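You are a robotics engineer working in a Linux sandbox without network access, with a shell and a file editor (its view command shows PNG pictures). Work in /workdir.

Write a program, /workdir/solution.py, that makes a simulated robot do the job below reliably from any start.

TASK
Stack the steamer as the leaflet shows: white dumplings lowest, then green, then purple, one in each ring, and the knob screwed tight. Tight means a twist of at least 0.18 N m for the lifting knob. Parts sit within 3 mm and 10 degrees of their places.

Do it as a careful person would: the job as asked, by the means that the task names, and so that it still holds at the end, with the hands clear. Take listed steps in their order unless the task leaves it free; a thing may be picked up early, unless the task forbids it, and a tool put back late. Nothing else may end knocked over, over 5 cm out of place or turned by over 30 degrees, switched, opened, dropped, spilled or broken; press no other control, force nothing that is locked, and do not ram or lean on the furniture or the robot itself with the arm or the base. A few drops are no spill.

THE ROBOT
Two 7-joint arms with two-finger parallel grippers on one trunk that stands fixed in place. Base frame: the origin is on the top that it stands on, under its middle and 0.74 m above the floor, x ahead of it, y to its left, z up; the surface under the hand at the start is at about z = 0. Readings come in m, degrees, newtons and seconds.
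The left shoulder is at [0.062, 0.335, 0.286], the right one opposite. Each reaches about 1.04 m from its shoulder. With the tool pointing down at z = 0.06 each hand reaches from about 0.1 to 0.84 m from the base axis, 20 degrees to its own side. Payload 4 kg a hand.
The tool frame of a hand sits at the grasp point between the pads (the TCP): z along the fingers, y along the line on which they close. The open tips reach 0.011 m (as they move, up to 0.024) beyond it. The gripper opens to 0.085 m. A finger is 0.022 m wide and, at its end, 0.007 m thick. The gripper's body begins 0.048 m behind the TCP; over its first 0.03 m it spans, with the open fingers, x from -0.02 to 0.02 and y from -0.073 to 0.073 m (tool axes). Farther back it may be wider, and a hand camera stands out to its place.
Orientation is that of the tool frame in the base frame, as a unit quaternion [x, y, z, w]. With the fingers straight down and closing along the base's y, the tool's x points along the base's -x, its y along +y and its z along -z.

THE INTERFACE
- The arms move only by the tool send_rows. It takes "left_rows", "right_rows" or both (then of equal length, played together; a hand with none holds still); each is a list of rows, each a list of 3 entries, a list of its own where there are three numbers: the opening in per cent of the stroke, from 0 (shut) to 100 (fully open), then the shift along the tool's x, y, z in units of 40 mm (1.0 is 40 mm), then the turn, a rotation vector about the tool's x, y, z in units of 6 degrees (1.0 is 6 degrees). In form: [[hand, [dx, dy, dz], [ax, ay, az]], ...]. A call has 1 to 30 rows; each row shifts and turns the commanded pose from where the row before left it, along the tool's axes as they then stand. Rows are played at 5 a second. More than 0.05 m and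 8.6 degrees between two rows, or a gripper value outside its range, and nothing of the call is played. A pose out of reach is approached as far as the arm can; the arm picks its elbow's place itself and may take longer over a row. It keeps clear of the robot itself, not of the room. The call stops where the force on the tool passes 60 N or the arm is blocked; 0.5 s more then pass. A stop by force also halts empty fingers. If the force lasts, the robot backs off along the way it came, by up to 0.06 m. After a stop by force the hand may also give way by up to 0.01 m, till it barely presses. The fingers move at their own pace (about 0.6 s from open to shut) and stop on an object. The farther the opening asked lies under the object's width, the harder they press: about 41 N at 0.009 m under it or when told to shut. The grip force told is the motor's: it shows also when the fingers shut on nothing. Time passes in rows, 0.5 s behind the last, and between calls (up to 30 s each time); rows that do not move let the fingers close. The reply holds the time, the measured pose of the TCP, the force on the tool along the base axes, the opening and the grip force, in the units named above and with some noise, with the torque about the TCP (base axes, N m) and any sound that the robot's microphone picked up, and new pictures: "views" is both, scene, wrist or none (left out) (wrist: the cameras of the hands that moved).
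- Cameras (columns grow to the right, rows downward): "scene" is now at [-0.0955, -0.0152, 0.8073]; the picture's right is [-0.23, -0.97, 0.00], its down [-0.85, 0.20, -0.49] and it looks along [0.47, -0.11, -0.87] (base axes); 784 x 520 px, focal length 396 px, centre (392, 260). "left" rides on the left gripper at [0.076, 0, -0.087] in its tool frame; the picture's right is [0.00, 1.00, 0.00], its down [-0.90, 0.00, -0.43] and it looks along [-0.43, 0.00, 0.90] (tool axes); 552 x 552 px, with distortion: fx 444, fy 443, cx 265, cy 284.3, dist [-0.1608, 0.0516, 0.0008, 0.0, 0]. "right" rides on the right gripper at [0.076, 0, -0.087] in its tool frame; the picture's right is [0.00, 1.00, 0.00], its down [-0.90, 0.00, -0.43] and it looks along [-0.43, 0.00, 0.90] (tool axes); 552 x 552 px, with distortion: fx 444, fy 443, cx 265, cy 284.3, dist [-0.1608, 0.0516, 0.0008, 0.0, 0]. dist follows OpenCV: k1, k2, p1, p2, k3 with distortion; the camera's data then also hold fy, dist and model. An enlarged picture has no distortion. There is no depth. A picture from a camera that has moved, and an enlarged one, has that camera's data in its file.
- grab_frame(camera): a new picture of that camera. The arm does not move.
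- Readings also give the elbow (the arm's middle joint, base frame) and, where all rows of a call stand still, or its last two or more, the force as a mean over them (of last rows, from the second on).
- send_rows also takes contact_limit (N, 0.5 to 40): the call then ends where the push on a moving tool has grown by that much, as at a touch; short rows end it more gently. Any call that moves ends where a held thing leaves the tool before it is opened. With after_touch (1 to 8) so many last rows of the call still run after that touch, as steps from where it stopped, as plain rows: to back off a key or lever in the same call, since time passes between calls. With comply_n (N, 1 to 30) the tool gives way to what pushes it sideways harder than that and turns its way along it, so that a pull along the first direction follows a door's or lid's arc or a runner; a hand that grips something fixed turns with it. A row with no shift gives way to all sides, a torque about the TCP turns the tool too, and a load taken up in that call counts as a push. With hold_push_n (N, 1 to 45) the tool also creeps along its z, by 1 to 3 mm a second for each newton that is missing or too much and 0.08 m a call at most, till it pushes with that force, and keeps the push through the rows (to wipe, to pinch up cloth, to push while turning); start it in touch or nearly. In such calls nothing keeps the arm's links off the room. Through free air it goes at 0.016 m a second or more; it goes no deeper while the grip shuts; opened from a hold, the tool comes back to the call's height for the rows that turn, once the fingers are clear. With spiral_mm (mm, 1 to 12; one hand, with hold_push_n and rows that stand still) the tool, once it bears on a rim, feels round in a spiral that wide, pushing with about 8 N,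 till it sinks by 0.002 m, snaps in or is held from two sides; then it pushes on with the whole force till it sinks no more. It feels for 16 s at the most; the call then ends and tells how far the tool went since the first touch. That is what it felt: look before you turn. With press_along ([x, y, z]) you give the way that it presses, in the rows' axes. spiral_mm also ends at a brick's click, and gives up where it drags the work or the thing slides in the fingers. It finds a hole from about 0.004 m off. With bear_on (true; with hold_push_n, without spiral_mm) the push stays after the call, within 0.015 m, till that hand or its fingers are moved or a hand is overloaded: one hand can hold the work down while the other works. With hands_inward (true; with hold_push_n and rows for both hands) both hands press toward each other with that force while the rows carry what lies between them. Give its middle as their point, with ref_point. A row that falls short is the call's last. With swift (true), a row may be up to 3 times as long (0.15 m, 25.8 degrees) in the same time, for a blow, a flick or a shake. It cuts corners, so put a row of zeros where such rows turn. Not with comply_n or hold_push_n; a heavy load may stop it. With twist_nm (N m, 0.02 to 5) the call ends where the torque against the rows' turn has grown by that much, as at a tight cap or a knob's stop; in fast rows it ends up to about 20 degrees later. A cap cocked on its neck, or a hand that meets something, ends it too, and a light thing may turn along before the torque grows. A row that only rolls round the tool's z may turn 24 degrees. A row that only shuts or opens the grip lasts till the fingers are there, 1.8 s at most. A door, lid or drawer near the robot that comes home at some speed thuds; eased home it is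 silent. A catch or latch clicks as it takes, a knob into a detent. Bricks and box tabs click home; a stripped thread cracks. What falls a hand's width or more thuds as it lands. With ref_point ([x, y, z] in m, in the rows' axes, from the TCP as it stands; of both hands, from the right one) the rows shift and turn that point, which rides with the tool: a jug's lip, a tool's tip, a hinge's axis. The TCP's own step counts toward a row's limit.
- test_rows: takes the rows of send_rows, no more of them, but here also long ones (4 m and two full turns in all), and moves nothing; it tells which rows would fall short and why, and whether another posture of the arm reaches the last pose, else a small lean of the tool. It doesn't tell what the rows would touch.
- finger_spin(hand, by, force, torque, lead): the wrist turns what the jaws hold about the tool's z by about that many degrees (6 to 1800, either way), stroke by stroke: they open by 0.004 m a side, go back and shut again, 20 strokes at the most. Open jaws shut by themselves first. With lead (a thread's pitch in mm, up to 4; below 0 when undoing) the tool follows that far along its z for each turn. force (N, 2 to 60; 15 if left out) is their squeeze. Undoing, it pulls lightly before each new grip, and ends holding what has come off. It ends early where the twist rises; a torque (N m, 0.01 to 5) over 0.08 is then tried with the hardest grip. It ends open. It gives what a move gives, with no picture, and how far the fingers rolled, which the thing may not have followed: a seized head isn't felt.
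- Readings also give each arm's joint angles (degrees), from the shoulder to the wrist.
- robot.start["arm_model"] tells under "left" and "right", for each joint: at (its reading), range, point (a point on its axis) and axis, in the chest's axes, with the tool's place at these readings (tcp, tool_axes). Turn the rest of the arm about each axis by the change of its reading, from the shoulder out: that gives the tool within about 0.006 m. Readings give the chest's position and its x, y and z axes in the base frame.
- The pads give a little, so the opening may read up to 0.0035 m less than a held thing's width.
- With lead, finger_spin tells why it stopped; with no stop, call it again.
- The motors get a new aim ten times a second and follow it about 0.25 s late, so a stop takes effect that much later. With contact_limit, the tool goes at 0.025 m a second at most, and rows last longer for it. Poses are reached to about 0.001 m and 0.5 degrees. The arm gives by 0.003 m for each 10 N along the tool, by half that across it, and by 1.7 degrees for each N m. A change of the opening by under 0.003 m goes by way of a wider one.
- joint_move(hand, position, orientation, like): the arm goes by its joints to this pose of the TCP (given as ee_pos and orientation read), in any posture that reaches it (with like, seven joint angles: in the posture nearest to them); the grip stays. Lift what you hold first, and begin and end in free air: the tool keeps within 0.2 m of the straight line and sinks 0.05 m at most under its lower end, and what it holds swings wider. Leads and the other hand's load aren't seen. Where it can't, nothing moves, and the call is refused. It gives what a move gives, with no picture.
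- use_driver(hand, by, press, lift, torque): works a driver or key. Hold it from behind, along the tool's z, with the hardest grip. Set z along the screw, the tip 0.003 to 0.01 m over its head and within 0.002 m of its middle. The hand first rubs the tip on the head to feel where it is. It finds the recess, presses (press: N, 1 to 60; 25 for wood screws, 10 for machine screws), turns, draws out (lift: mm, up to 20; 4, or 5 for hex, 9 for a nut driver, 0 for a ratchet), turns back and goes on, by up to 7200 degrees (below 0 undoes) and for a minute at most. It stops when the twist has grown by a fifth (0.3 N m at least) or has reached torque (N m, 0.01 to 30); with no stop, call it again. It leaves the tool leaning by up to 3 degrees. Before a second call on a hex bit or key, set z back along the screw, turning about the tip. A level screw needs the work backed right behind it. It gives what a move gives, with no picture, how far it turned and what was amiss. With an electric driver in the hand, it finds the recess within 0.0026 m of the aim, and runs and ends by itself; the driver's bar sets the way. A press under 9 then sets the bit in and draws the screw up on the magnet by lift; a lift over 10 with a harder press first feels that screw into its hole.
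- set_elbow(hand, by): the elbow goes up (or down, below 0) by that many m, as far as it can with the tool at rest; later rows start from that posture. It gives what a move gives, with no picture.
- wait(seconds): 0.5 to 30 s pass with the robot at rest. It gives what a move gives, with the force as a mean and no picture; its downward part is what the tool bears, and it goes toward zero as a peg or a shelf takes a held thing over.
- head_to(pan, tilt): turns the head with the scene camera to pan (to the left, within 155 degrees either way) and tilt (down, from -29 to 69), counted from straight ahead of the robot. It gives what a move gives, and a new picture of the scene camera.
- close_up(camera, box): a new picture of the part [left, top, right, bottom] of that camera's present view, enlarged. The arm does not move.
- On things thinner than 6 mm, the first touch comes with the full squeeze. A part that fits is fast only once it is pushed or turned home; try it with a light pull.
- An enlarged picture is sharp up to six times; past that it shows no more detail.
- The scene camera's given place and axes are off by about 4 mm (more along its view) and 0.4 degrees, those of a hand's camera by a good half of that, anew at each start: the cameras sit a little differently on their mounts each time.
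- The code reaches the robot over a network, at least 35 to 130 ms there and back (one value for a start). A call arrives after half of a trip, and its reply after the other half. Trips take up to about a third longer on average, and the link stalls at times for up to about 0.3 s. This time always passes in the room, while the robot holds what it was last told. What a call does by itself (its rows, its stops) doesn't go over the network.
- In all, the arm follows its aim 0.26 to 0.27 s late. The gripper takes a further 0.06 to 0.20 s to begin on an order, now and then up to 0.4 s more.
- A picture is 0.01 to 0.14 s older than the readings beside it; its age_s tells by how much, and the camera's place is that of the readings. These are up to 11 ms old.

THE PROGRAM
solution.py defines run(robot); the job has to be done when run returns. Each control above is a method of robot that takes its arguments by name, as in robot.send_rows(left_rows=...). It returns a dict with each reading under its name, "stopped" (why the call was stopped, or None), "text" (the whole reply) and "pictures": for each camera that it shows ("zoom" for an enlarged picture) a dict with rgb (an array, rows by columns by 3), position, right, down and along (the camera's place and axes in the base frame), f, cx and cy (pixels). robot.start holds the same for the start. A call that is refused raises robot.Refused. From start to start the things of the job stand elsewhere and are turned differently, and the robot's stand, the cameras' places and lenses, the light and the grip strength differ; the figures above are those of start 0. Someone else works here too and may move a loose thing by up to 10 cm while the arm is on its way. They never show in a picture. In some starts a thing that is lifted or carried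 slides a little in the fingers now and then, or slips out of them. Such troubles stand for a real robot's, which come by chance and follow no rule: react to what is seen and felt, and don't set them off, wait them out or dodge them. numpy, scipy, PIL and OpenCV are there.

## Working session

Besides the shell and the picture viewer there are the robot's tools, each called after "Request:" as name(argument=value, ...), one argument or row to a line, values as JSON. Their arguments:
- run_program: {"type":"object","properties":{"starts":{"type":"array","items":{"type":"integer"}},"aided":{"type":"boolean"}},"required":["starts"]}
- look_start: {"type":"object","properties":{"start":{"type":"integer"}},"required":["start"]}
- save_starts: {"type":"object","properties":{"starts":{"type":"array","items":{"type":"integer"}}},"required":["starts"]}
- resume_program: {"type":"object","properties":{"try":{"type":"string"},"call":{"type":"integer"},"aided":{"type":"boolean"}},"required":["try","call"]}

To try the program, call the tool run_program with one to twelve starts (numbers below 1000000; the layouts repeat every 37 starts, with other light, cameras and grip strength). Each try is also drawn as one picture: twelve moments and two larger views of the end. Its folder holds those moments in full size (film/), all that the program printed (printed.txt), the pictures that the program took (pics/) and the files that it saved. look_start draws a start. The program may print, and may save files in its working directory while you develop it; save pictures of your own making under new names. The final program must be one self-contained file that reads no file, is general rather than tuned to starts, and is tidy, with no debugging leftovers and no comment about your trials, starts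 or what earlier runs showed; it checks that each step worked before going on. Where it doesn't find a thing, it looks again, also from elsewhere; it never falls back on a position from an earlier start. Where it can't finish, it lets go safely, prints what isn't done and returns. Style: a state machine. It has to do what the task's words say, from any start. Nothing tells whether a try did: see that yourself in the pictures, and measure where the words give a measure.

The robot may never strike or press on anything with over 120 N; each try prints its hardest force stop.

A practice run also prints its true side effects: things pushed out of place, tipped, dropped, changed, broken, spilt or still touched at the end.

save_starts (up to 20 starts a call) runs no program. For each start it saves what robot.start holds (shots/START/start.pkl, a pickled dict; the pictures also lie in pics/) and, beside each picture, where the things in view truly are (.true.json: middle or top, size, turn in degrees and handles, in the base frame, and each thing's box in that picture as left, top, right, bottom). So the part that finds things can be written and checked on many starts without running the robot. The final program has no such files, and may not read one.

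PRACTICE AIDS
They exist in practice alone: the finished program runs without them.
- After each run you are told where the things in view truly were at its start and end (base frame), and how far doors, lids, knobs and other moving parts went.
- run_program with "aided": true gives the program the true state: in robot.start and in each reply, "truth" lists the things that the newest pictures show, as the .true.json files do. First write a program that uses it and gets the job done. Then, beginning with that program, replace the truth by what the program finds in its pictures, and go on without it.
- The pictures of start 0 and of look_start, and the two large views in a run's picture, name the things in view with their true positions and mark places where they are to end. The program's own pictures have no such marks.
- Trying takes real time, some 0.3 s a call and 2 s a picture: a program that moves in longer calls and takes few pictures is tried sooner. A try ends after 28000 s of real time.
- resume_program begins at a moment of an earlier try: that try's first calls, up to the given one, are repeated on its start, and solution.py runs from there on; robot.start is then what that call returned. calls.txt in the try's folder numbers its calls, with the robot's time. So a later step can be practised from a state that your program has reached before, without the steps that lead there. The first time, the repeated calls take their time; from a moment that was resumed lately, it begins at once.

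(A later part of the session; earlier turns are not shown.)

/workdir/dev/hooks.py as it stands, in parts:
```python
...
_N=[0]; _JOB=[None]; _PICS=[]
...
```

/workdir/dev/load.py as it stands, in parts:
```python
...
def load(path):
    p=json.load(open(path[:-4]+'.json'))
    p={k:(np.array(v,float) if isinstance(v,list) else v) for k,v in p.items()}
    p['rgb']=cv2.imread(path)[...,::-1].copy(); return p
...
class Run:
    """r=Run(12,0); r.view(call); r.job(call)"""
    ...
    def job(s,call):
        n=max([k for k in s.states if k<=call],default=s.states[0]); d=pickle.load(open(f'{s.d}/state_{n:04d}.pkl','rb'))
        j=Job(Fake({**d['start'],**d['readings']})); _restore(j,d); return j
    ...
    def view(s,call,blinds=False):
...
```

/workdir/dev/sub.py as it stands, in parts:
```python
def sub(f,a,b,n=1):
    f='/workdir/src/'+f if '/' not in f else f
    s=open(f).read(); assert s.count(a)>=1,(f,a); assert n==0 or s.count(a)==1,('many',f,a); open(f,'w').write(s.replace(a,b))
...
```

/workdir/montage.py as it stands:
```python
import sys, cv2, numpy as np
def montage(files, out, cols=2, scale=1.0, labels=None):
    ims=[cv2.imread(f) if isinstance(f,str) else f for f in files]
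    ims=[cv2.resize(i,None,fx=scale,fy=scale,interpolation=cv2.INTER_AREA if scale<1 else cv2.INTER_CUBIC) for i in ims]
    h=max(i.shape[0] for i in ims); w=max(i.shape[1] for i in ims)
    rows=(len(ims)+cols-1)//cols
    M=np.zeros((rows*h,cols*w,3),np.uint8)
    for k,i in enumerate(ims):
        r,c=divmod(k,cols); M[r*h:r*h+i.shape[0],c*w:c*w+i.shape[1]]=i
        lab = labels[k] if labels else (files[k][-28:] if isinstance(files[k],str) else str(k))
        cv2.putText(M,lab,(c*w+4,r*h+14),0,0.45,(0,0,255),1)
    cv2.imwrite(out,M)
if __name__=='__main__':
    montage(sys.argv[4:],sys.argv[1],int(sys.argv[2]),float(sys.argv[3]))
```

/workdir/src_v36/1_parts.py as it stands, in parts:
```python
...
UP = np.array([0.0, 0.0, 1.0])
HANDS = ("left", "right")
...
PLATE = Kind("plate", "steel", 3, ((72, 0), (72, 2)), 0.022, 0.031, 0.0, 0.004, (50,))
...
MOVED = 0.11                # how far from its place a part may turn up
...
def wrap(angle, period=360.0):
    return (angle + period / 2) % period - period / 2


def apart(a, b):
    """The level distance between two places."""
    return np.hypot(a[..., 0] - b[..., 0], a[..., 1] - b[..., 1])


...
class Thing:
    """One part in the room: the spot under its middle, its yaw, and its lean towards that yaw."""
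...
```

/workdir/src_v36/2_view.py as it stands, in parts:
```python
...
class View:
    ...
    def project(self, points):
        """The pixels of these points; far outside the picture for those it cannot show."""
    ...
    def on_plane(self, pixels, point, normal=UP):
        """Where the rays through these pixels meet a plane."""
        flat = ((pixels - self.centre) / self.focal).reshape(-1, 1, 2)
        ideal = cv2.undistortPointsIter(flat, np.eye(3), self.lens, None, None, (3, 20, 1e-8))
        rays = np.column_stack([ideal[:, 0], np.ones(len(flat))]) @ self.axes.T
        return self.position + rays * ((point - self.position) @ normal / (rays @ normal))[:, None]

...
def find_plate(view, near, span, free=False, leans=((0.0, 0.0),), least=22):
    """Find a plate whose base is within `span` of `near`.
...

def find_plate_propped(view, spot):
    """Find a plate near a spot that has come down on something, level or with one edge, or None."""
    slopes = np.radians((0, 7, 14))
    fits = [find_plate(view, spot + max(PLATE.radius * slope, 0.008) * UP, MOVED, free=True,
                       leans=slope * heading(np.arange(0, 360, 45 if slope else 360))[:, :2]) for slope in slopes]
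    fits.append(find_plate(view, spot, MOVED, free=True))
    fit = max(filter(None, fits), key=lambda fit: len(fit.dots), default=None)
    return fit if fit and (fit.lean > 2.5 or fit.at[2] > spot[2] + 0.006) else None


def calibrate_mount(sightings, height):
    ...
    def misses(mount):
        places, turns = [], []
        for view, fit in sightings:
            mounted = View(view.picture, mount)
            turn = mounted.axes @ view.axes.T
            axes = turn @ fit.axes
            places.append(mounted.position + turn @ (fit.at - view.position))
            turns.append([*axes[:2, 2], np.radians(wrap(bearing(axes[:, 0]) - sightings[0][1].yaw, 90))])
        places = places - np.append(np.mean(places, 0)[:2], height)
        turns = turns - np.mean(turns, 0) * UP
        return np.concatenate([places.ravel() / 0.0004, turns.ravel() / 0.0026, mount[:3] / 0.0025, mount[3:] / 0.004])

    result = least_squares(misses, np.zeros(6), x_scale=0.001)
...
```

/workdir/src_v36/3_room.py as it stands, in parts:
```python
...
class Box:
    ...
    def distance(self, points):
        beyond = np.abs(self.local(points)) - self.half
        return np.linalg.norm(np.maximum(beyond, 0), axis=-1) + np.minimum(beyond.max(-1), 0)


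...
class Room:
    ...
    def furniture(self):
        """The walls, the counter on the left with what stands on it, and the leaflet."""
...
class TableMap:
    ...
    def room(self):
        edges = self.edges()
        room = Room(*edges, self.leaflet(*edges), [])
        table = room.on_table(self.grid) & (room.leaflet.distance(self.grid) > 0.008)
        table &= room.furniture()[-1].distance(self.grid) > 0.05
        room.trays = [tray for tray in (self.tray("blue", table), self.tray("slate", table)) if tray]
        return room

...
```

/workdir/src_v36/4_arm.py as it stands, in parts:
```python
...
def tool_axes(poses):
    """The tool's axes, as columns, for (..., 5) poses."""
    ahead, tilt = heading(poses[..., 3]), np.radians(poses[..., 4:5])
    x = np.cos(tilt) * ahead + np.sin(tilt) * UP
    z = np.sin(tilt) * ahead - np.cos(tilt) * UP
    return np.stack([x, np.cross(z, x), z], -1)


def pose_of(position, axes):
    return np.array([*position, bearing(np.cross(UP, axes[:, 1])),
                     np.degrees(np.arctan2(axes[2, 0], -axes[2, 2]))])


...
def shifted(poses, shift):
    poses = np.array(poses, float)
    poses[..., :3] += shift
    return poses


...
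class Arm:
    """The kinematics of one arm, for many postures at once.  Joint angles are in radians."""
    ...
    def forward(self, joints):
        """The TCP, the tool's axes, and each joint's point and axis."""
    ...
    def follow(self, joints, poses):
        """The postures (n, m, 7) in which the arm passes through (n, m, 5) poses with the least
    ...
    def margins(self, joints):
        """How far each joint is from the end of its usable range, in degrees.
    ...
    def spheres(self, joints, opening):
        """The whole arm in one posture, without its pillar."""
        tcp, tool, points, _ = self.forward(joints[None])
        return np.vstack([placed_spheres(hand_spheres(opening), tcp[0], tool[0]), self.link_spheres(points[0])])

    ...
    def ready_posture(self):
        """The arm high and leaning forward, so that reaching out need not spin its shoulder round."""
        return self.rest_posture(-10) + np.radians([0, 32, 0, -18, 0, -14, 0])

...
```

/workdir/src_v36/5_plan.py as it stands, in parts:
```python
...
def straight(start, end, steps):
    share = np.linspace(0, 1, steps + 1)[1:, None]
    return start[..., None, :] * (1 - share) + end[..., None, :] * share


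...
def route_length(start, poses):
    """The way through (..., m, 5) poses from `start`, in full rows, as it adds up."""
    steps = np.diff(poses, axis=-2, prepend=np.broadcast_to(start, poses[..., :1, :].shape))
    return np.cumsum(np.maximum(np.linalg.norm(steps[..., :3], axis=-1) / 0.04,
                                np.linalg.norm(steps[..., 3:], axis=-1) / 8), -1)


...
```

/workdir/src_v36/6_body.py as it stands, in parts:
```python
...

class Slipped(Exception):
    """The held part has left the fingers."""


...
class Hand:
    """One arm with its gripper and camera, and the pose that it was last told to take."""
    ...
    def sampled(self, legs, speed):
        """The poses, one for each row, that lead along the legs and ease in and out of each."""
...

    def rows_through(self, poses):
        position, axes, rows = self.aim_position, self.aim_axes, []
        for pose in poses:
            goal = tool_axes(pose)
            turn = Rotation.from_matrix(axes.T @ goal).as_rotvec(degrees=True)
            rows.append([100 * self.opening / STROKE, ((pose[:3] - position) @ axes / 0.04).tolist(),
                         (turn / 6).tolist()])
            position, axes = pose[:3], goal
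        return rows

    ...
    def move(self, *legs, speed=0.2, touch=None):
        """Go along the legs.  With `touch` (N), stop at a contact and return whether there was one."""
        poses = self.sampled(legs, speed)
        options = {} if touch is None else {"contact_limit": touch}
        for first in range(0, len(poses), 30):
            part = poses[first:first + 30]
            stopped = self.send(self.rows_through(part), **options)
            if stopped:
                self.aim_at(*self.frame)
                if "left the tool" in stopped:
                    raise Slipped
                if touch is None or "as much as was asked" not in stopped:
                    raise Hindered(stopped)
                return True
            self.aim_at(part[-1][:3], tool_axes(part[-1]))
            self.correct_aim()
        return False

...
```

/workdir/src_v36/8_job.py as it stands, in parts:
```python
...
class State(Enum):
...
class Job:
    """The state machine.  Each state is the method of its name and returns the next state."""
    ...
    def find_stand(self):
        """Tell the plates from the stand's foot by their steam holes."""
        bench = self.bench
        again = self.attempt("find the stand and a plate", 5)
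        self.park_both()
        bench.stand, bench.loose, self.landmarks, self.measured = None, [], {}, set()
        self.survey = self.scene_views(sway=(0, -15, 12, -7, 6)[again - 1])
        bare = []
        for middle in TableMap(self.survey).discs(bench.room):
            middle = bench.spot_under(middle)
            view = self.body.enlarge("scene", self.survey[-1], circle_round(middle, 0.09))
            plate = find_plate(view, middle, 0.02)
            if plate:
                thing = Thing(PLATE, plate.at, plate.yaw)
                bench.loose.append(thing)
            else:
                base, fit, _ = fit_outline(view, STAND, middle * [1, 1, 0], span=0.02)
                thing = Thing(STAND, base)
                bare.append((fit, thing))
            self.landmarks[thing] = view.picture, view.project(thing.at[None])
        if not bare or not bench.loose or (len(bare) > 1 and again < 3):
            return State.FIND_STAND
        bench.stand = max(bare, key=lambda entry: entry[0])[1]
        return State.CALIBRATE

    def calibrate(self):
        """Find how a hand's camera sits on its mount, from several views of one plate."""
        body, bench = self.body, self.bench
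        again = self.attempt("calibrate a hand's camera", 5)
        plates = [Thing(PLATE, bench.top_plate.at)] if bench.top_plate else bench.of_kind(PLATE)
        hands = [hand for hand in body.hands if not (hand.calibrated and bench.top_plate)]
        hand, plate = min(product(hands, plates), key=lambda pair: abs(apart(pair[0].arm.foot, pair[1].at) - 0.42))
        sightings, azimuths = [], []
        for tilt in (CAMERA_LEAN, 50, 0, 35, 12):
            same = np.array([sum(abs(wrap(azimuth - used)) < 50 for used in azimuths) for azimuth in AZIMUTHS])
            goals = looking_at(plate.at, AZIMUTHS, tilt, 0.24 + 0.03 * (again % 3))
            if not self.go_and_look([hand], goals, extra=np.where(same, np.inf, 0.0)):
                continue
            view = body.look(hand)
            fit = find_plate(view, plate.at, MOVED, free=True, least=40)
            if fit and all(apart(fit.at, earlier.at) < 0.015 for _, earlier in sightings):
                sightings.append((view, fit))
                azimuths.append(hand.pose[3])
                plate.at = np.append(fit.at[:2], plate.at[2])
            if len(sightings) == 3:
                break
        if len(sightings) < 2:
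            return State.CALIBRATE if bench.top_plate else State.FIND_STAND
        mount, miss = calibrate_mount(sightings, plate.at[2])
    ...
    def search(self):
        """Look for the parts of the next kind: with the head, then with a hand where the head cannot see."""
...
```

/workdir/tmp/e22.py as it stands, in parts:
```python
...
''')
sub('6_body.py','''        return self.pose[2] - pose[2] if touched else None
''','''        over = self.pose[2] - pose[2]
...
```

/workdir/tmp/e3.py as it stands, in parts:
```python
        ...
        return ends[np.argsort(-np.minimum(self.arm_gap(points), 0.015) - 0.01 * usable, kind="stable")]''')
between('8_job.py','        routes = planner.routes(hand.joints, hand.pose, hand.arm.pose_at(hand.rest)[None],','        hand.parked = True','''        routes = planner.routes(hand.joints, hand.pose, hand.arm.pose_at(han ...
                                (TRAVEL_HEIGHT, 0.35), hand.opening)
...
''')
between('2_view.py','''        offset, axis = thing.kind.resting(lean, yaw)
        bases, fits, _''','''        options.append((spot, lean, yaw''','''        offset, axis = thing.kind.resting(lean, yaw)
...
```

```bash
cd /workdir && sed -n '/DROP 485/,$p' runs/036_start124/printed.txt | cut -c1-230 | grep -v "^   c .*{} $" | head -150; python - <<'E'
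exec(open('/workdir/dev/load.py').read())
r=Run(36,76); j=r.job(59); h=j.pick.hand
print(np.degrees(j.pick.route.joints),np.degrees(h.joints)); B=j.bench.room.furniture()[3]
S=h.spheres(); d=B.distance(S[:,:3])-S[:,3]; k=np.argmin(d); print(k,len(S),S[k],d[k]); S=h.arm.spheres(j.pick.route.joints,0.03); d=B.distance(S[:,:3])-S[:,3]; k=np.argmin(d); print(k,S[k],d[k])
E
```

```text
DROP 485 sleeve [  0.1916   0.0738   0.2341 105.0459  49.9712]
    RAISED Slipped()
[ 772.5] #486 recover
   c 488 send_rows left [0.2061, 0.0197, 0.2654] F [-0.4, 0.4, 0.2] M [0.02, 0.02, -0.02] op 0.038 0.0  {} OUT
    RAISED Hindered('out of reach')
[ 775.1] #488 recover
[ 786.1] #492 inspect
    cpu 2.1
    stacked 11 stand [0.2979 0.1494 0.    ] 0.2 offs [1.5, 0.4, 0.6, 0.8] loose on it []
[ 791.9] #496 choose
[ 791.9] #496 examine
    cpu 2.3
[ 806.0] #503 choose
[ 806.0] #503 examine
    rests 524 3 sleeve (array([0.0501, 0.1304, 0.    ]), 90, np.float64(15.0), np.float32(0.8053251)) ('white du', [0.252, 0.149, 0.046], -22.0, 0)
    cpu 2.2
[ 851.5] #524 choose
    pick right sleeve [0.0501 0.1304 0.    ] grip [ 15. -36.] cost 16.1 rest ASIDE SWING 90 cpu 2.8
[ 851.5] #524 approach
    sight 531 True [0.0532 0.1308 0.    ] d [3.0868 0.4005] ('white du', [0.252, 0.149, 0.046], -22.0, 0)
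[ 869.8] #531 grasp
    sight 533 True [0.0553 0.1308 0.    ] d [ 2.0801 -0.0039] ('white du', [0.252, 0.149, 0.046], -22.0, 0)
[ 877.7] #536 carry
[ 885.1] #539 put_aside
    felt 7.2 off [ 0.4556 -0.1337]
[ 889.7] #542 inspect
    cpu 2.1
    stacked 11 stand [0.2979 0.1491 0.    ] 0.1 offs [1.5, 0.5, 0.5, 0.8] loose on it []
[ 893.4] #545 choose
[ 893.4] #545 examine
    rests 558 3 sleeve (array([ 0.3108, -0.0343,  0.004 ]), 0, 0.0, np.float32(1.0231597)) ('white du', [0.298, 0.104, 0.046], 88.0, 0)
    cpu 3.4
[ 916.0] #558 choose
    pick left sleeve [ 0.3108 -0.0343  0.004 ] grip [-135.   50.] cost 2.0    cpu 0.2
[ 916.0] #558 approach
    sight 561 True [ 0.3104 -0.0345  0.004 ] d [-0.3736 -0.154 ] ('white du', [0.298, 0.104, 0.046], 88.0, 0)
    cpu 2.7
[ 920.0] #561 grasp
    sight 563 True [ 0.3102 -0.0344  0.004 ] d [-0.2265  0.0598] ('white du', [0.298, 0.104, 0.046], 88.0, 0)
[ 930.3] #566 carry
[ 934.8] #569 thread_on
    felt 0.1 off [0.0642 0.4642]
[ 946.1] #575 inspect
    cpu 2.7
    stacked 12 stand [0.2982 0.149  0.    ] 0.1 offs [1.5, 0.5, 1.0, 0.6] loose on it []
[ 947.9] #578 choose
    pick left plate [0.2495 0.512  0.004 ] grip [-32.9253  50.    ] cost 4.0    cpu 0.1
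[ 947.9] #578 approach
    sight 581 True [0.2499 0.5122 0.004 ] d [0.428  0.1469] ('steaming', [0.25, 0.512, 0.013], -90.0, 0)
[ 954.7] #581 grasp
    sight 583 True [0.2499 0.512  0.004 ] d [-0.0611 -0.2097] ('steaming', [0.25, 0.512, 0.013], -90.0, 0)
[ 962.7] #586 carry
[ 968.6] #589 thread_on
    held 590 True [0.2886 0.1107 0.1579] tilt -0.1 turn -0.1
    felt -0.1 off [-0.2026  0.2162]
[ 979.9] #597 inspect
    cpu 2.4
    stacked 13 stand [0.2979 0.149  0.    ] 0.1 offs [] loose on it []
[ 981.9] #600 choose
    pick left purple dumpling [0.4362 0.1624 0.    ] grip [-60. -16.] cost 1.0    cpu 0.3
[ 981.9] #600 approach
    sight 603 True [0.4361 0.1624 0.    ] d [-0.1582  0.0338] ('spacer s', [0.355, 0.18, 0.047], 77.0, 0)
[ 988.7] #603 grasp
    sight 605 True [0.4362 0.1618 0.    ] d [ 0.0812 -0.6103] ('spacer s', [0.355, 0.18, 0.047], 77.0, 0)
[ 998.8] #610 carry
[1003.7] #613 set_in_ring
    felt None off [-0.1692 -0.8914]
[1012.3] #621 inspect
    cpu 2.0
    stacked 14 stand [0.298  0.1494 0.    ] 0.3 offs [0.8] loose on it []
[1014.9] #624 choose
    pick left purple dumpling [0.1311 0.0593 0.    ] grip [-15. -25.] cost 3.9 rest   cpu 1.1
[1014.9] #624 approach
    sight 631 True [0.1297 0.0593 0.    ] d [-1.3764 -0.0277] ('white du', [0.252, 0.149, 0.046], -22.0, 0)
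    cpu 2.1
[1031.4] #631 grasp
    sight 633 True [0.13  0.059 0.   ] d [ 0.2969 -0.2579] ('white du', [0.252, 0.149, 0.046], -22.0, 0)
[1042.2] #638 carry
[1047.5] #641 set_in_ring
    felt -0.2 off [ 0.0743 -0.2818]
[1056.4] #649 inspect
    cpu 2.1
    stacked 15 stand [0.2976 0.1494 0.    ] 0.3 offs [0.9, 0.2] loose on it []
[1067.0] #656 choose
    pick right purple dumpling [ 0.5035 -0.2024  0.    ] grip [150. -16.] cost 1.1    cpu 0.3
[1067.0] #656 approach
    sight 659 True [ 0.5041 -0.2029  0.    ] d [ 0.5985 -0.4939] ('purple d', [0.504, -0.203, 0.015], 86.0, 0)
[1072.2] #659 grasp
    sight 661 True [ 0.5038 -0.2026  0.    ] d [-0.2934  0.2848] ('purple d', [0.504, -0.203, 0.015], 86.0, 0)
[1082.2] #666 carry
[1088.5] #669 set_in_ring
    felt -0.1 off [-0.0338  0.1748]
[1096.4] #676 inspect
    stacked 16 stand [0.2976 0.1491 0.    ] 0.0 offs [1.0, 0.8, 0.3] loose on it []
[1099.3] #679 choose
    pick left purple dumpling [ 0.2131 -0.2717  0.    ] grip [ 60. -25.] cost 2.6 rest   cpu 1.5
[1099.3] #679 approach
    sight 686 True [ 0.2132 -0.2717  0.    ] d [0.0314 0.0047] ('purple d', [0.213, -0.271, 0.015], -44.0, 0)
    cpu 3.1
[1116.9] #686 grasp
    sight 688 True [ 0.2129 -0.2719  0.    ] d [-0.2569 -0.1845] ('purple d', [0.213, -0.271, 0.015], -44.0, 0)
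    cpu 2.0
[1128.1] #692 carry
[1134.8] #695 set_in_ring
    felt 0.7 off [-0.1401  0.3554]
[1143.6] #703 inspect
    cpu 2.2
    stacked 17 stand [0.2978 0.1492 0.    ] 0.1 offs [1.0, 0.5, 0.8, 0.1] loose on it []
[1154.8] #710 choose
[1154.8] #710 search
    cpu 30.5
    stand [0.2978 0.1492 0.    ] 0.1 {'plate': 0, 'white ': 0, 'green ': 0, 'purple': 0, 'sleeve': 0, 'knob': 1}
[1264.1] #764 choose
[1264.1] #764 search
    cpu 27.2
    stand [0.2978 0.1492 0.    ] 0.1 {'plate': 0, 'white ': 0, 'green ': 0, 'purple': 0, 'sleeve': 0, 'knob': 1}
[1402.1] #823 choose
[1402.1] #823 search
    cpu 26.8
    stand [0.2978 0.1492 0.    ] 0.1 {'plate': 0, 'white ': 0, 'green ': 0, 'purple': 0, 'sleeve': 0, 'knob': 1}
[1487.8] #865 choose
[1487.8] #865 search
    cpu 24.0
    stand [0.2978 0.1492 0.    ] 0.1 {'plate': 0, 'white ': 0, 'green ': 0, 'purple': 0, 'sleeve': 0, 'knob': 1}
[1567.7] #901 choose
[1567.7] #901 search
    cpu 28.9
    stand [0.2978 0.1492 0.    ] 0.1 {'plate': 0, 'white ': 0, 'green ': 0, 'purple': 0, 'sleeve': 0, 'knob': 1}
[1667.1] #951 choose
[1667.1] #951 search
    RAISED CannotFinish('could not find a sleeve')
Stopped: could not find a sleeve.
[1667.1] #951 give_up
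[1667.1] #951 finish
Not done: sleeve, knob.
                                                                                                                                                                                                                                      
END stacked 17 clock 1674.6
[-20.1079  53.8372 -14.4235 120.556  -65.9619  41.0596 166.1826] [-36.7  61.5 -38.7 120.  -39.3  23.7 142.4]
67 72 [0.3633 0.5281 0.4472 0.05  ] -0.014040068192079522
68 [0.3925 0.4315 0.434  0.05  ] 0.07455434466761478
```

```bash
cd /workdir && cat > tmp/e4.py <<'E'
import sys; sys.path.insert(0,'/workdir/dev')
from sub import *
sub('2_view.py','''def find_plate_propped(view, spot):''','''def find_plate_uncalibrated(view, near, span, **options):
    """Find a plate with a camera that may sit nearer to it or farther from it than it is thought to."""
    places = (near + share * (near - view.position) for share in (0, -0.03, 0.03, -0.06, 0.06))
    return next(filter(None, (find_plate(view, place, span, **options) for place in places)), None)


def find_plate_propped(view, spot):''')
sub('2_view.py','''        return np.concatenate([places.ravel() / 0.0004, turns.ravel() / 0.0026, mount[:3] / 0.0025, mount[3:] / 0.004])''',
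'''        return np.concatenate([places.ravel() / 0.0004, turns.ravel() / 0.0026,
                               mount[:3] / (0.0025, 0.0025, 0.005), mount[3:] / 0.004])''')
sub('8_job.py','''            plate = find_plate(view, middle, 0.02)
            if plate:
                thing = Thing(PLATE, plate.at, plate.yaw)''','''            plate = find_plate_uncalibrated(view, middle, 0.02)
            if plate:
                thing = Thing(PLATE, view.on_plane(view.project(plate.at[None]), middle)[0], plate.yaw)''')
sub('8_job.py','''        hand, plate = min(product(hands, plates), key=lambda pair: abs(apart(pair[0].arm.foot, pair[1].at) - 0.42))
''','''        pairs = sorted(product(hands, plates), key=lambda pair: abs(apart(pair[0].arm.foot, pair[1].at) - 0.42))
        hand, plate = pairs[(again - 1) // 2 % len(pairs)]
''')
sub('8_job.py','''            fit = find_plate(view, plate.at, MOVED, free=True, least=40)
            if fit and all(apart(fit.at, earlier.at) < 0.015 for _, earlier in sightings):''','''            fit = find_plate_uncalibrated(view, plate.at, MOVED, free=True, least=40)
            if fit and all(apart(fit.at, earlier.at) < 0.022 for _, earlier in sightings):''')
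E
python tmp/e4.py && cat > tmp/t10.py <<'E'
exec(open('/workdir/dev/load.py').read())
import re
rows=[]
for d in sorted(glob.glob('runs/03[0-46]_start*')):
    if not os.path.exists(d+'/printed.txt'): continue
    L=[l for l in open(d+'/printed.txt') if l.startswith('[')]
    arms=None
    for a,b in zip(L,L[1:]):
        if a.split()[-1]=='grasp' and b.split()[-1]=='carry':
            n=int(re.search(r'#(\d+)',b)[1]); f=f'{d}/state_{n:04d}.pkl'
            if not os.path.exists(f): continue
            D=pickle.load(open(f,'rb')); p=D['pick']; name=p[1]
            if arms is None: arms={h:Arm(D['start'],h) for h in HANDS}
            arm=arms[name]; route=p[3][2]; plan=route['joints']; real=np.radians(D['readings'][name+'_joint angles'])
            poses=np.vstack(route['legs'])
            back,_,_=arm.follow(plan[None],poses[::-1][None]); m=arm.margins(back[0]).min(0)
            e=[arm.forward(q[None])[2][0,3] for q in (plan,real)]
            rows.append((np.linalg.norm(e[0]-e[1]),*m,d,n))
pickle.dump(rows,open('tmp/elbow.pkl','wb'))
R=np.array([r[:8] for r in rows],float); mm=R[:,1:].min(1); print(len(R))
for lo,hi in ((-99,6),(6,10),(10,14),(14,18),(18,22),(22,30),(30,99)):
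    k=(mm>=lo)&(mm<hi)
    if k.any(): print(lo,hi,k.sum(),(np.percentile(R[k,0],[50,90,99,100])*1000).round())
for i in np.argsort(-R[:,0])[:30]: print('%.3f'%R[i,0],R[i,1:].round(),rows[i][8:])
E
time python tmp/t10.py
```

```text
1223
-99 6 21 [ 15.  89. 374. 377.]
6 10 37 [  6.  86. 114. 116.]
10 14 107 [  6.  52.  95. 139.]
14 18 248 [  7.  91. 117. 138.]
18 22 325 [  3.  72. 131. 158.]
22 30 403 [  2.   6.  82. 101.]
30 99 82 [ 2.  4. 58. 76.]
0.377 [ 94.   5. 105.  21. 135.  33.  64.] ('runs/034_start75', 586)
0.362 [118.   2. 107.   6. 139.  30.  62.] ('runs/031_start48', 485)
0.158 [100.  18. 166.  29. 106.  27.  25.] ('runs/033_start77', 70)
0.156 [100.  18. 166.  29. 106.  27.  25.] ('runs/031_start54', 45)
0.155 [100.  18. 166.  29. 106.  27.  25.] ('runs/030_start40', 70)
0.139 [137.  15. 167.  27. 130.  27.  12.] ('runs/036_start124', 52)
0.138 [134.  17. 169.  27. 125.  27.  17.] ('runs/033_start20', 48)
0.138 [134.  17. 169.  27. 125.  27.  17.] ('runs/031_start46', 49)
0.132 [ 92.  19. 165.  30. 120.  27.  21.] ('runs/033_start82', 589)
0.129 [ 98.  21. 150.  27.  92.  27.  19.] ('runs/033_start24', 209)
0.123 [108.  22. 154.  27. 162.  23.  32.] ('runs/031_start47', 526)
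0.122 [105.  20. 166.  30. 125.  27.  29.] ('runs/033_start74', 225)
0.118 [115.  18. 167.  30. 129.  27.  25.] ('runs/031_start48', 49)
0.117 [115.  18. 167.  30. 129.  27.  25.] ('runs/031_start54', 410)
0.117 [115.  18. 167.  30. 129.  27.  25.] ('runs/031_start38', 70)
0.116 [134.  20. 151.  26. 127.  48.  34.] ('runs/033_start21', 810)
0.116 [152.  15. 161.  18. 109.  27.   9.] ('runs/036_start76', 59)
0.114 [115.  18. 167.  30. 129.  27.  25.] ('runs/030_start40', 45)
0.114 [ 91.  22. 124.  22. 144.  23.  45.] ('runs/036_start62', 135)
0.111 [115.  18. 167.  30. 129.  27.  25.] ('runs/033_start77', 46)
0.111 [152.  15. 161.  18. 109.  27.   9.] ('runs/030_start2', 46)
0.110 [115.  18. 167.  30. 129.  27.  25.] ('runs/034_start85', 46)
0.109 [105.  16. 133.  23. 140.  23.  36.] ('runs/033_start22', 499)
0.108 [152.  15. 161.  18. 109.  27.   9.] ('runs/031_start39', 47)
0.107 [ 93.  23. 164.  19. 145.  45.  82.] ('runs/036_start60', 303)
0.107 [100.  19. 152.  33. 150.  38.  85.] ('runs/034_start63', 513)
0.104 [147.  17. 161.  25. 123.  27.  21.] ('runs/034_start59', 46)
0.104 [ 94.  21. 165.  30. 118.  27.  46.] ('runs/030_start40', 477)
0.104 [147.  17. 161.  25. 123.  27.  21.] ('runs/036_start58', 49)
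0.102 [147.  17. 161.  25. 123.  27.  21.] ('runs/036_start62', 47)
real	0m23.881s
user	0m22.971s
sys	0m0.140s
```

```bash
cd /workdir && grep -c "gap " runs/03[0-46]_*/printed.txt | grep -v ":0"; cat > tmp/t11.py <<'E'
exec(open('/workdir/dev/load.py').read())
import re
data=[]
for d in sorted(glob.glob('runs/03[0-46]_start*')):
    if not os.path.exists(d+'/printed.txt'): continue
    L=[l for l in open(d+'/printed.txt') if l.startswith('[')]
    for c,ap,a,b in zip(L,L[1:],L[2:],L[3:]):
        if [x.split()[-1] for x in (c,ap,a,b)]==['choose','approach','grasp','carry']:
            n0,n=(int(re.search(r'#(\d+)',x)[1]) for x in (c,b))
            D0,D=(pickle.load(open(f'{d}/state_{k:04d}.pkl','rb')) for k in (n0,n)); p=D['pick']; name=p[1]
            arm=Arm(D['start'],name); route=p[3][2]
            q0=arm.ready_posture() if p[4] else np.radians(D0['readings'][name+'_joint angles'])
            poses=np.vstack(route['legs'])
            data.append((name,D['start'],q0,poses,route['joints'],np.radians(D['readings'][name+'_joint angles']),p[4],d,n))
pickle.dump(data,open('tmp/elbow.pkl','wb'))
print(len(data),np.degrees(arm.limits).T)
k=0
for name,st,q0,poses,plan,real,fr,d,n in data[::3]:
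    arm=Arm(st,name); e=[arm.forward(q[None])[2][0,3] for q in (plan,real)]; dev=np.linalg.norm(e[0]-e[1])
    if dev>0.05 and k<22:
        k+=1; P=np.degrees(arm.follow(q0[None],poses[None])[0][0])
        print('%.3f'%dev,name,fr,'q0',np.degrees(q0).round(),'\n   min',P.min(0).round(),'max',P.max(0).round(),'\n   plan',np.degrees(plan).round(),'real',np.degrees(real).round())
E
python tmp/t11.py
```

```text
runs/030_start2/printed.txt:2
runs/030_start37/printed.txt:2
runs/031_start39/printed.txt:2
runs/031_start46/printed.txt:1
runs/031_start48/printed.txt:2
runs/031_start54/printed.txt:2
runs/033_start20/printed.txt:1
runs/033_start24/printed.txt:2
runs/033_start74/printed.txt:2
runs/034_start61/printed.txt:4
runs/034_start75/printed.txt:3
runs/034_start85/printed.txt:2
runs/036_start76/printed.txt:2
1223 [[-175. -126. -175.    2. -175. -117. -175.]
 [ 175.  126.  175.  145.  175.  117.  175.]]
0.096 left True q0 [10. 12.  0. 78.  0. 90.  0.] 
   min [  10.    2.  -22.   78.    0.   47. -154.] max [ 88.  57.  -0. 119.  75.  90.  -0.] 
   plan [  86.   57.  -12.  100.   75.   64. -154.] real [ 102.   56.   12.  101.   60.   47. -146.]
0.079 right False q0 [  49.   36.    6.   78.   10.   89. -150.] 
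   min [  -6.    7.    3.   75.  -22.   37. -150.] max [ 49.  36.  13. 123.  12.  93. -13.] 
   plan [ -6.  36.   8. 123. -22.  37. -13.] real [-23.  38. -16. 122.   1.  35. -37.]
0.114 left True q0 [10. 12.  0. 78.  0. 90.  0.] 
   min [  10.    6.   -3.   78.    0.   50. -150.] max [ 60.  57.   8. 114.  46.  90.  -0.] 
   plan [  57.   57.    8.   96.   43.   61. -150.] real [  74.   63.   36.   97.   17.   51. -127.]
0.102 left True q0 [10. 12.  0. 78.  0. 90.  0.] 
   min [-28.   5. -14.  78. -52.  44.   0.] max [ 10.  56.   0. 120.  -0.  90. 154.] 
   plan [-25.  56. -14. 109. -52.  47. 154.] real [-40.  62. -37. 109. -27.  35. 132.]
0.090 left True q0 [10. 12.  0. 78.  0. 90.  0.] 
   min [-26.   5. -18.  78. -57.  42.  -0.] max [ 10.  55.  -0. 121.   0.  90. 154.] 
   plan [-23.  55. -18. 112. -57.  42. 154.] real [-36.  61. -37. 112. -34.  30. 135.]
0.076 right True q0 [10. 12.  0. 78.  0. 90.  0.] 
   min [-16.   7. -33.  78. -48.  30.  -0.] max [ 11.  62.  -0. 117.   0.  90. 134.] 
   plan [-11.  62. -33. 103. -45.  30. 134.] real [-19.  69. -49. 103. -13.  23. 107.]
0.072 right False q0 [  50.   12.    4.  115.   27.   63. -121.] 
   min [  -9.    6.    3.   69.  -16.   57. -121.] max [ 50.  50.  18. 115.  27.  92.  -0.] 
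   plan [ -9.  50.  14.  87. -16.  61.  -0.] real [-22.  50.  -8.  87.   3.  59. -15.]
0.095 right True q0 [10. 12.  0. 78.  0. 90.  0.] 
   min [  10.    8.   -8.   78.    0.   45. -129.] max [ 81.  63.   9. 106.  57.  90.  -0.] 
   plan [  78.   63.    9.   78.   57.   52. -129.] real [  91.   68.   36.   79.   28.   40. -111.]
0.054 left False q0 [ 25.   8. -21. 122.  -7.  26.  20.] 
   min [-18.   8. -40.  89. -35.  25.  21.] max [ 25.  64. -22. 125.  12.  88. 143.] 
   plan [ -5.  64. -37.  97.  12.  75. 143.] real [-10.  69. -48.  97.  20.  77. 134.]
0.074 right False q0 [ 64.   7.   2. 122.  31.  37. -70.] 
   min [ 10.   4. -44.  82. -40.  16. -68.] max [ 64.  68.   2. 123.  30.  58. 111.] 
   plan [ 23.  68. -41.  87. -22.  36. 111.] real [ 16.  76. -57.  87.   9.  34.  87.]
0.118 left True q0 [10. 12.  0. 78.  0. 90.  0.] 
   min [  10.    6.   -3.   78.   -0.   50. -150.] max [ 60.  57.   8. 114.  46.  90.   0.] 
   plan [  57.   57.    8.   96.   43.   61. -150.] real [  75.   63.   37.   97.   16.   50. -127.]
0.362 right False q0 [  55.    6.    4.  124.   30.   57. -114.] 
   min [ -13.   -9.    4.  121.  -36.   47. -114.] max [ 55.  49.  66. 139.  30.  87.  45.] 
   plan [-13.  49.  43. 139. -36.  47.  45.] real [ 98. -56. 130. 138.  45.  50. -56.]
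0.096 left True q0 [10. 12.  0. 78.  0. 90.  0.] 
   min [-28.   5. -14.  78. -52.  44.   0.] max [ 10.  56.   0. 120.  -0.  90. 154.] 
   plan [-25.  56. -14. 109. -52.  47. 154.] real [-39.  62. -36. 109. -29.  35. 134.]
0.072 left True q0 [10. 12.  0. 78.  0. 90.  0.] 
   min [ -3.   2. -23.  78. -53.  38.  -0.] max [ 11.  56.  -0. 124.   0.  90. 151.] 
   plan [  2.  56. -23. 113. -53.  38. 151.] real [ -7.  61. -38. 113. -34.  29. 135.]
0.065 right False q0 [ 48.  10. -10. 119.  36.  49. -96.] 
   min [ -5.   5. -10.  67.  -3.  49. -95.] max [ 48.  50.   7. 118.  35.  92.  11.] 
   plan [-5. 50.  6. 85. -2. 61. 11.] real [-16.  51. -13.  85.  14.  62.  -2.]
0.101 right False q0 [  38.   34.  -19.   82.   25.   87. -152.] 
   min [ -25.    8.  -25.   80.   -6.   35. -152.] max [ 37.  38. -14. 122.  25.  91. -34.] 
   plan [-21.  38. -14. 122.  -1.  35. -35.] real [-39.  45. -41. 121.  28.  39. -65.]
0.138 left True q0 [10. 12.  0. 78.  0. 90.  0.] 
   min [-41.   5.  -4.  78. -50.  48.  -0.] max [ 10.  55.   4. 118.   0.  90. 158.] 
   plan [-38.  55.  -4. 106. -50.  58. 158.] real [-59.  62. -36. 106. -20.  42. 131.]
0.091 left True q0 [10. 12.  0. 78.  0. 90.  0.] 
   min [  10.    4.   -0.   78.    0.   44. -157.] max [ 43.  54.  14. 122.  55.  90.  -0.] 
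   plan [  40.   54.   14.  114.   55.   45. -157.] real [  54.   58.   35.  115.   34.   34. -139.]
0.116 left False q0 [ 26.  29.   8. 119. -47.  29. -83.] 
   min [ -16.    8.  -24.   90.  -48.   28. -107.] max [ 41.  58.  20. 119.  10.  69. 141.] 
   plan [-12.  58. -24. 104. -45.  42. 141.] real [-26.  69. -49. 103.  -8.  32. 110.]
0.068 right False q0 [ 68.  12.   2. 115.  33.  46. -88.] 
   min [ 18.   7.   1.  98.  -2.  37. -88.] max [ 68.  39.  10. 115.  32.  75.  46.] 
   plan [ 18.  39.  10. 115.  10.  37.  41.] real [  4.  40. -11. 114.  29.  42.  22.]
0.093 left True q0 [10. 12.  0. 78.  0. 90.  0.] 
   min [  10.    4.   -0.   78.    0.   44. -157.] max [ 43.  54.  14. 122.  54.  90.  -0.] 
   plan [  40.   54.   14.  114.   54.   45. -157.] real [  55.   58.   35.  115.   34.   34. -139.]
0.109 right False q0 [  70.   40.   22.   71.    2.   91. -140.] 
   min [   0.    4.   21.   68.  -35.   44. -140.] max [ 69.  40.  41. 122.   6.  94.  11.] 
   plan [  0.  40.  30. 122. -35.  44.  11.] real [-23.  38.  -2. 121.  -9.  37. -17.]
```

```bash
cd /workdir && grep -h "gap " runs/03[0-46]_*/printed.txt | cut -c1-90; cat > tmp/t12.py <<'E'
exec(open('/workdir/dev/load.py').read())
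data=pickle.load(open('tmp/elbow.pkl','rb'))
G={}
for h in HANDS:
    D=[x for x in data if x[0]==h and len(x[3])==32 and abs(np.degrees(x[5][1]))<120 and x[5][1]>0]
    arm=Arm(D[0][1],h); q0=np.array([x[2] for x in D]); poses=np.array([x[3] for x in D]); real=np.array([x[5] for x in D])
    G[h]=(arm,q0,poses,real)
def follow(self,joints,poses,gain,zone,per,mask,power):
    tcp,tool,_,_=self.forward(joints); start=np.array([pose_of(a,b) for a,b in zip(tcp,tool)]); start[:,3]=poses[:,0,3]+wrap(start[:,3]-poses[:,0,3])
    rows=np.diff(route_length(start[:,None],poses),prepend=0) if per else np.ones(poses.shape[:2])
    for pose,r in zip(np.swapaxes(poses,0,1),rows.T):
        goal=tool_axes(pose)
        for it in range(3):
            tcp,tool,points,axes=self.forward(joints)
            turn=np.cross(np.swapaxes(tool,1,2),np.swapaxes(goal,1,2)).sum(1)/2
            error=np.hstack([pose[:,:3]-tcp,0.3*turn])
            J=np.concatenate([np.cross(axes,tcp[:,None]-points),0.3*axes],2)
            z=np.radians(zone) if zone>2 else zone*np.ptp(self.limits,axis=1)
            over=np.clip(joints,self.limits[:,0]+z,self.limits[:,1]-z)-joints
            pull=np.minimum(gain*r[:,None],1)*np.sign(over)*np.abs(over)**power*mask*(it==0)
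            sq=np.swapaxes(J,1,2)@J+2e-5*np.eye(6)
            step=pull+(J@np.linalg.solve(sq,(error-(pull[:,None]@J)[:,0])[...,None]))[...,0]
            joints=joints+step/np.maximum(np.abs(step).max(1)/0.5,1)[:,None]
    return joints
def score(*a):
    dev=np.concatenate([np.linalg.norm(arm.forward(follow(arm,q0,poses,*a))[2][:,3]-arm.forward(real)[2][:,3],axis=1) for arm,q0,poses,real in G.values()])
    return (np.percentile(dev,[50,90,97,99,100])*1000).round(),round(dev.mean()*1000,1)
print(0,score(0,40,0,np.ones(7),1))
for mask,mn in ((np.ones(7),'all'),(np.array([1,0,1,0,1,0,1.]),'roll')):
  for zone in (45,60,75,0.15,0.2):
    for gain in (0.15,0.4,1):
        print(mn,zone,gain,score(gain,zone,1,mask,1),flush=True)
E
time python tmp/t12.py
```

```text
   gap 45 left [ 0.268  0.777  0.098 -0.01   0.021  0.076  0.123]
   gap 46 left [ 0.27   0.777  0.098 -0.01   0.021  0.077  0.124]
   gap 46 left [0.266 0.778 0.095 0.002 0.032 0.087 0.138]
   gap 47 left [0.267 0.778 0.095 0.002 0.032 0.09  0.139]
   gap 46 left [ 0.264  0.777  0.098 -0.009  0.023  0.075  0.121]
   gap 47 left [ 0.266  0.776  0.098 -0.009  0.023  0.077  0.123]
   gap 547 right [ 0.412 -0.     0.902  0.892  0.936  0.424  0.454]
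   gap 534 left [0.284 0.672 0.091 0.01  0.089 0.246 0.269]
   gap 535 left [0.283 0.676 0.091 0.009 0.089 0.247 0.269]
   gap 381 left [0.297 0.761 0.096 0.003 0.039 0.177 0.229]
   gap 382 left [0.297 0.764 0.096 0.003 0.039 0.179 0.23 ]
   gap 599 right [0.477 0.01  0.936 0.936 0.936 0.529 0.58 ]
   gap 46 left [0.262 0.78  0.094 0.001 0.032 0.067 0.115]
   gap 47 left [0.264 0.779 0.096 0.001 0.032 0.071 0.117]
   gap 45 left [0.266 0.778 0.097 0.002 0.031 0.084 0.135]
   gap 46 left [0.267 0.777 0.097 0.002 0.031 0.088 0.136]
   gap 46 left [0.267 0.778 0.096 0.001 0.031 0.067 0.116]
   gap 47 left [0.268 0.778 0.096 0.001 0.031 0.071 0.118]
   gap 74 left [0.271 0.78  0.095 0.001 0.028 0.072 0.121]
   gap 75 left [0.272 0.78  0.095 0.001 0.027 0.075 0.122]
   gap 158 right [ 0.534 -0.009  0.678  0.749  0.786  0.427  0.445]
   gap 160 right [ 0.535 -0.009  0.678  0.751  0.786  0.434  0.453]
   gap 162 right [ 0.534 -0.008  0.678  0.75   0.786  0.437  0.456]
   gap 480 left [0.276 0.676 0.087 0.006 0.085 0.245 0.268]
   gap 481 left [0.275 0.68  0.087 0.005 0.084 0.248 0.269]
   gap 58 left [ 0.264  0.778  0.097 -0.015  0.016  0.075  0.122]
   gap 59 left [ 0.266  0.778  0.097 -0.014  0.017  0.076  0.123]
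0 (array([  3.,  56.,  95., 116., 158.]), np.float64(15.4))
all 45 0.15 (array([  4.,  51.,  93., 111., 155.]), np.float64(16.1))
all 45 0.4 (array([  4.,  62.,  89., 106., 150.]), np.float64(17.9))
all 45 1 (array([  6.,  66., 105., 116., 138.]), np.float64(21.0))
all 60 0.15 (array([  5.,  57.,  87., 107., 150.]), np.float64(18.1))
all 60 0.4 (array([  9.,  68., 112., 134., 160.]), np.float64(23.9))
all 60 1 (array([ 15.,  92., 148., 170., 218.]), np.float64(32.3))
all 75 0.15 (array([  8.,  65.,  91., 107., 139.]), np.float64(21.2))
all 75 0.4 (array([ 15.,  88., 144., 161., 198.]), np.float64(31.3))
all 75 1 (array([ 26., 111., 163., 188., 362.]), np.float64(43.7))
all 0.15 0.15 (array([  4.,  54.,  91., 109., 151.]), np.float64(16.6))
all 0.15 0.4 (array([  4.,  67., 102., 118., 142.]), np.float64(19.2))
all 0.15 1 (array([  5.,  77., 136., 157., 180.]), np.float64(23.0))
all 0.2 0.15 (array([  5.,  65.,  92., 111., 144.]), np.float64(19.0))
all 0.2 0.4 (array([  6.,  82., 142., 175., 203.]), np.float64(26.5))
all 0.2 1 (array([ 10., 118., 197., 221., 308.]), np.float64(37.0))
roll 45 0.15 (array([  3.,  53.,  92., 112., 154.]), np.float64(16.0))
roll 45 0.4 (array([  4.,  64.,  92., 112., 148.]), np.float64(17.3))
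roll 45 1 (array([  4.,  69., 111., 125., 175.]), np.float64(19.4))
roll 60 0.15 (array([  4.,  57.,  89., 110., 148.]), np.float64(17.5))
roll 60 0.4 (array([  4.,  72., 119., 144., 200.]), np.float64(21.8))
roll 60 1 (array([  4.,  94., 180., 207., 265.]), np.float64(28.5))
roll 75 0.15 (array([  5.,  68.,  96., 119., 141.]), np.float64(20.1))
roll 75 0.4 (array([  6.,  92., 172., 215., 277.]), np.float64(30.0))
roll 75 1 (array([  8., 145., 267., 294., 397.]), np.float64(45.0))
roll 0.15 0.15 (array([  4.,  54.,  91., 109., 151.]), np.float64(16.6))
roll 0.15 0.4 (array([  4.,  67., 102., 119., 162.]), np.float64(19.2))
roll 0.15 1 (array([  4.,  78., 144., 163., 220.]), np.float64(23.1))
roll 0.2 0.15 (array([  4.,  65.,  94., 112., 144.]), np.float64(19.0))
roll 0.2 0.4 (array([  5.,  83., 152., 191., 252.]), np.float64(26.8))
roll 0.2 1 (array([  6., 127., 238., 265., 323.]), np.float64(38.6))
real	0m10.848s
user	0m10.983s
sys	0m0.032s
```

```bash
cd /workdir && cat > tmp/t13.py <<'E'
exec(open('/workdir/tmp/t12.py').read().split("print(0,score")[0])
F=[];Dv=[]
for arm,q0,poses,real in G.values():
    P=arm.follow(q0,poses)[0]; dev=np.linalg.norm(arm.forward(P[:,-1])[2][:,3]-arm.forward(real)[2][:,3],axis=1)
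    tcp,tool,_,_=arm.forward(q0); start=np.array([pose_of(a,b) for a,b in zip(tcp,tool)]); start[:,3]=poses[:,0,3]+wrap(start[:,3]-poses[:,0,3])
    rows=np.diff(route_length(start[:,None],poses),prepend=0); Q=np.degrees(np.concatenate([q0[:,None],P],1))
    rate=np.abs(np.diff(Q,axis=1))/np.maximum(rows,0.3)[...,None]
    F.append(np.column_stack([rate.max(1),np.abs(Q).max(1),np.abs(Q).min(1),np.abs(Q[:,-1]-Q[:,0])])); Dv.append(dev)
F=np.vstack(F); Dv=np.concatenate(Dv); big=Dv>0.025; print(big.mean())
from scipy.stats import rankdata
names=[f'{n}{j+1}' for n in ('rate','max','min','travel') for j in range(7)]
for k,n in enumerate(names):
    r=rankdata(F[:,k]); auc=(r[big].mean()-(big.sum()+1)/2)/(~big).sum()
    if abs(auc-0.5)>0.2: print(n,'auc %.2f'%auc,'big',np.percentile(F[big,k],[2,10,50,90,98]).round(1),'small',np.percentile(F[~big,k],[2,10,50,90,98]).round(1))
E
python tmp/t13.py
```

```text
0.18662262592898432
rate1 auc 0.76 big [ 2.5  3.   7.2 10.6 13.4] small [ 0.7  1.7  3.8  8.1 12.3]
rate2 auc 0.73 big [3.5 4.4 5.9 8.1 8.8] small [3.2 3.8 5.  6.5 8. ]
rate4 auc 0.71 big [ 3.3  4.3  6.6  9.9 13. ] small [ 1.8  3.2  4.9  7.8 10.7]
rate5 auc 0.85 big [ 3.7  4.7  8.3 11.7 16.7] small [ 0.6  1.4  3.9  8.4 11.7]
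rate6 auc 0.71 big [ 6.1  6.7  7.8  9.8 11.3] small [ 4.5  5.4  7.   8.7 10.4]
rate7 auc 0.97 big [12.1 13.4 17.5 22.7 26.3] small [ 1.   2.4  6.8 12.3 18.9]
max5 auc 0.70 big [15.1 23.9 37.6 57.3 82.4] small [ 2.4 10.  27.3 55.2 94.5]
max7 auc 0.79 big [ 81.   91.4 136.  157.7 166.1] small [  6.   19.   92.9 145.6 158. ]
min2 auc 0.20 big [ 0.   0.7  5.4 13.4 24.3] small [ 0.2  3.8 12.  36.9 48.2]
travel1 auc 0.71 big [ 2.5 10.1 43.9 73.2 83.5] small [ 0.6  3.4 20.9 56.6 76.1]
travel7 auc 0.91 big [ 75.3  98.9 146.2 167.5 190.1] small [  1.4   5.8  37.  123.3 168.5]
```

```bash
cd /workdir && cat > tmp/e5.py <<'E'
import sys; sys.path.insert(0,'/workdir/dev')
from sub import *
sub('6_body.py','''    def rows_through(self, poses):''','''    def paced(self, poses):
        """The poses, with more between them where a joint could not keep up and the elbow would stray."""
        poses = np.array([pose_of(self.aim_position, self.aim_axes), *poses])
        postures = self.arm.follow(self.joints[None], poses[None])[0][0]
        counts = np.ceil(np.degrees(np.abs(np.diff(postures, axis=0)).max(1)) / JOINT_STEP).clip(1, 4)
        return [pose for *ends, count in zip(poses, poses[1:], counts) for pose in straight(*ends, int(count))]

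    def rows_through(self, poses):''')
sub('6_body.py','''        poses = self.sampled(legs, speed)
        options''','''        poses = self.paced(self.sampled(legs, speed))
        options''')
sub('6_body.py','''class Slipped(Exception):''','''JOINT_STEP = 9.0            # the most that a joint should turn in one row


class Slipped(Exception):''')
E
python tmp/e5.py && cat > tmp/x_short.py <<'E'
_mv=Hand.move
def _tmove(self,*legs,**o):
    P=self.sampled(legs,o.get('speed',0.2)); q0=self.joints
    if len(P)<8 or 'touch' in o: return _mv(self,*legs,**o)
    Q=self.arm.follow(q0[None],np.array(P)[None])[0][0]; n=len(self.paced(P))
    r=_mv(self,*legs,**o)
    e=[self.arm.forward(q[None])[2][0,3] for q in (Q[-1],self.joints)]
    print('ELBOW',_N[0],self.name,len(P),n,'rate %.1f'%np.degrees(np.abs(np.diff(Q,axis=0))).max(),'dev %.0f'%(1000*np.linalg.norm(e[0]-e[1])))
    return r
Hand.move=_tmove
_ch=Job.choose
def _tch(self):
    return State.FINISH if len(self.bench.stacked)>=3 else _ch(self)
Job.choose=_tch
E
python build.py dev tmp/x_short.py && python - <<'E'
exec(open('/workdir/dev/load.py').read())
r=Run(36,76); j=r.job(59); h=j.pick.hand
print(len(h.paced([])), np.array(h.paced(h.sampled([shifted(h.pose,0.03*UP)],0.1))))
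E
```

```text
2741 lines
0 [[  0.4164   0.1545   0.0397 -92.1381  49.9463]
 [  0.4165   0.1548   0.0549 -92.1163  49.8926]
 [  0.4166   0.155    0.0625 -92.1055  49.8657]]
```

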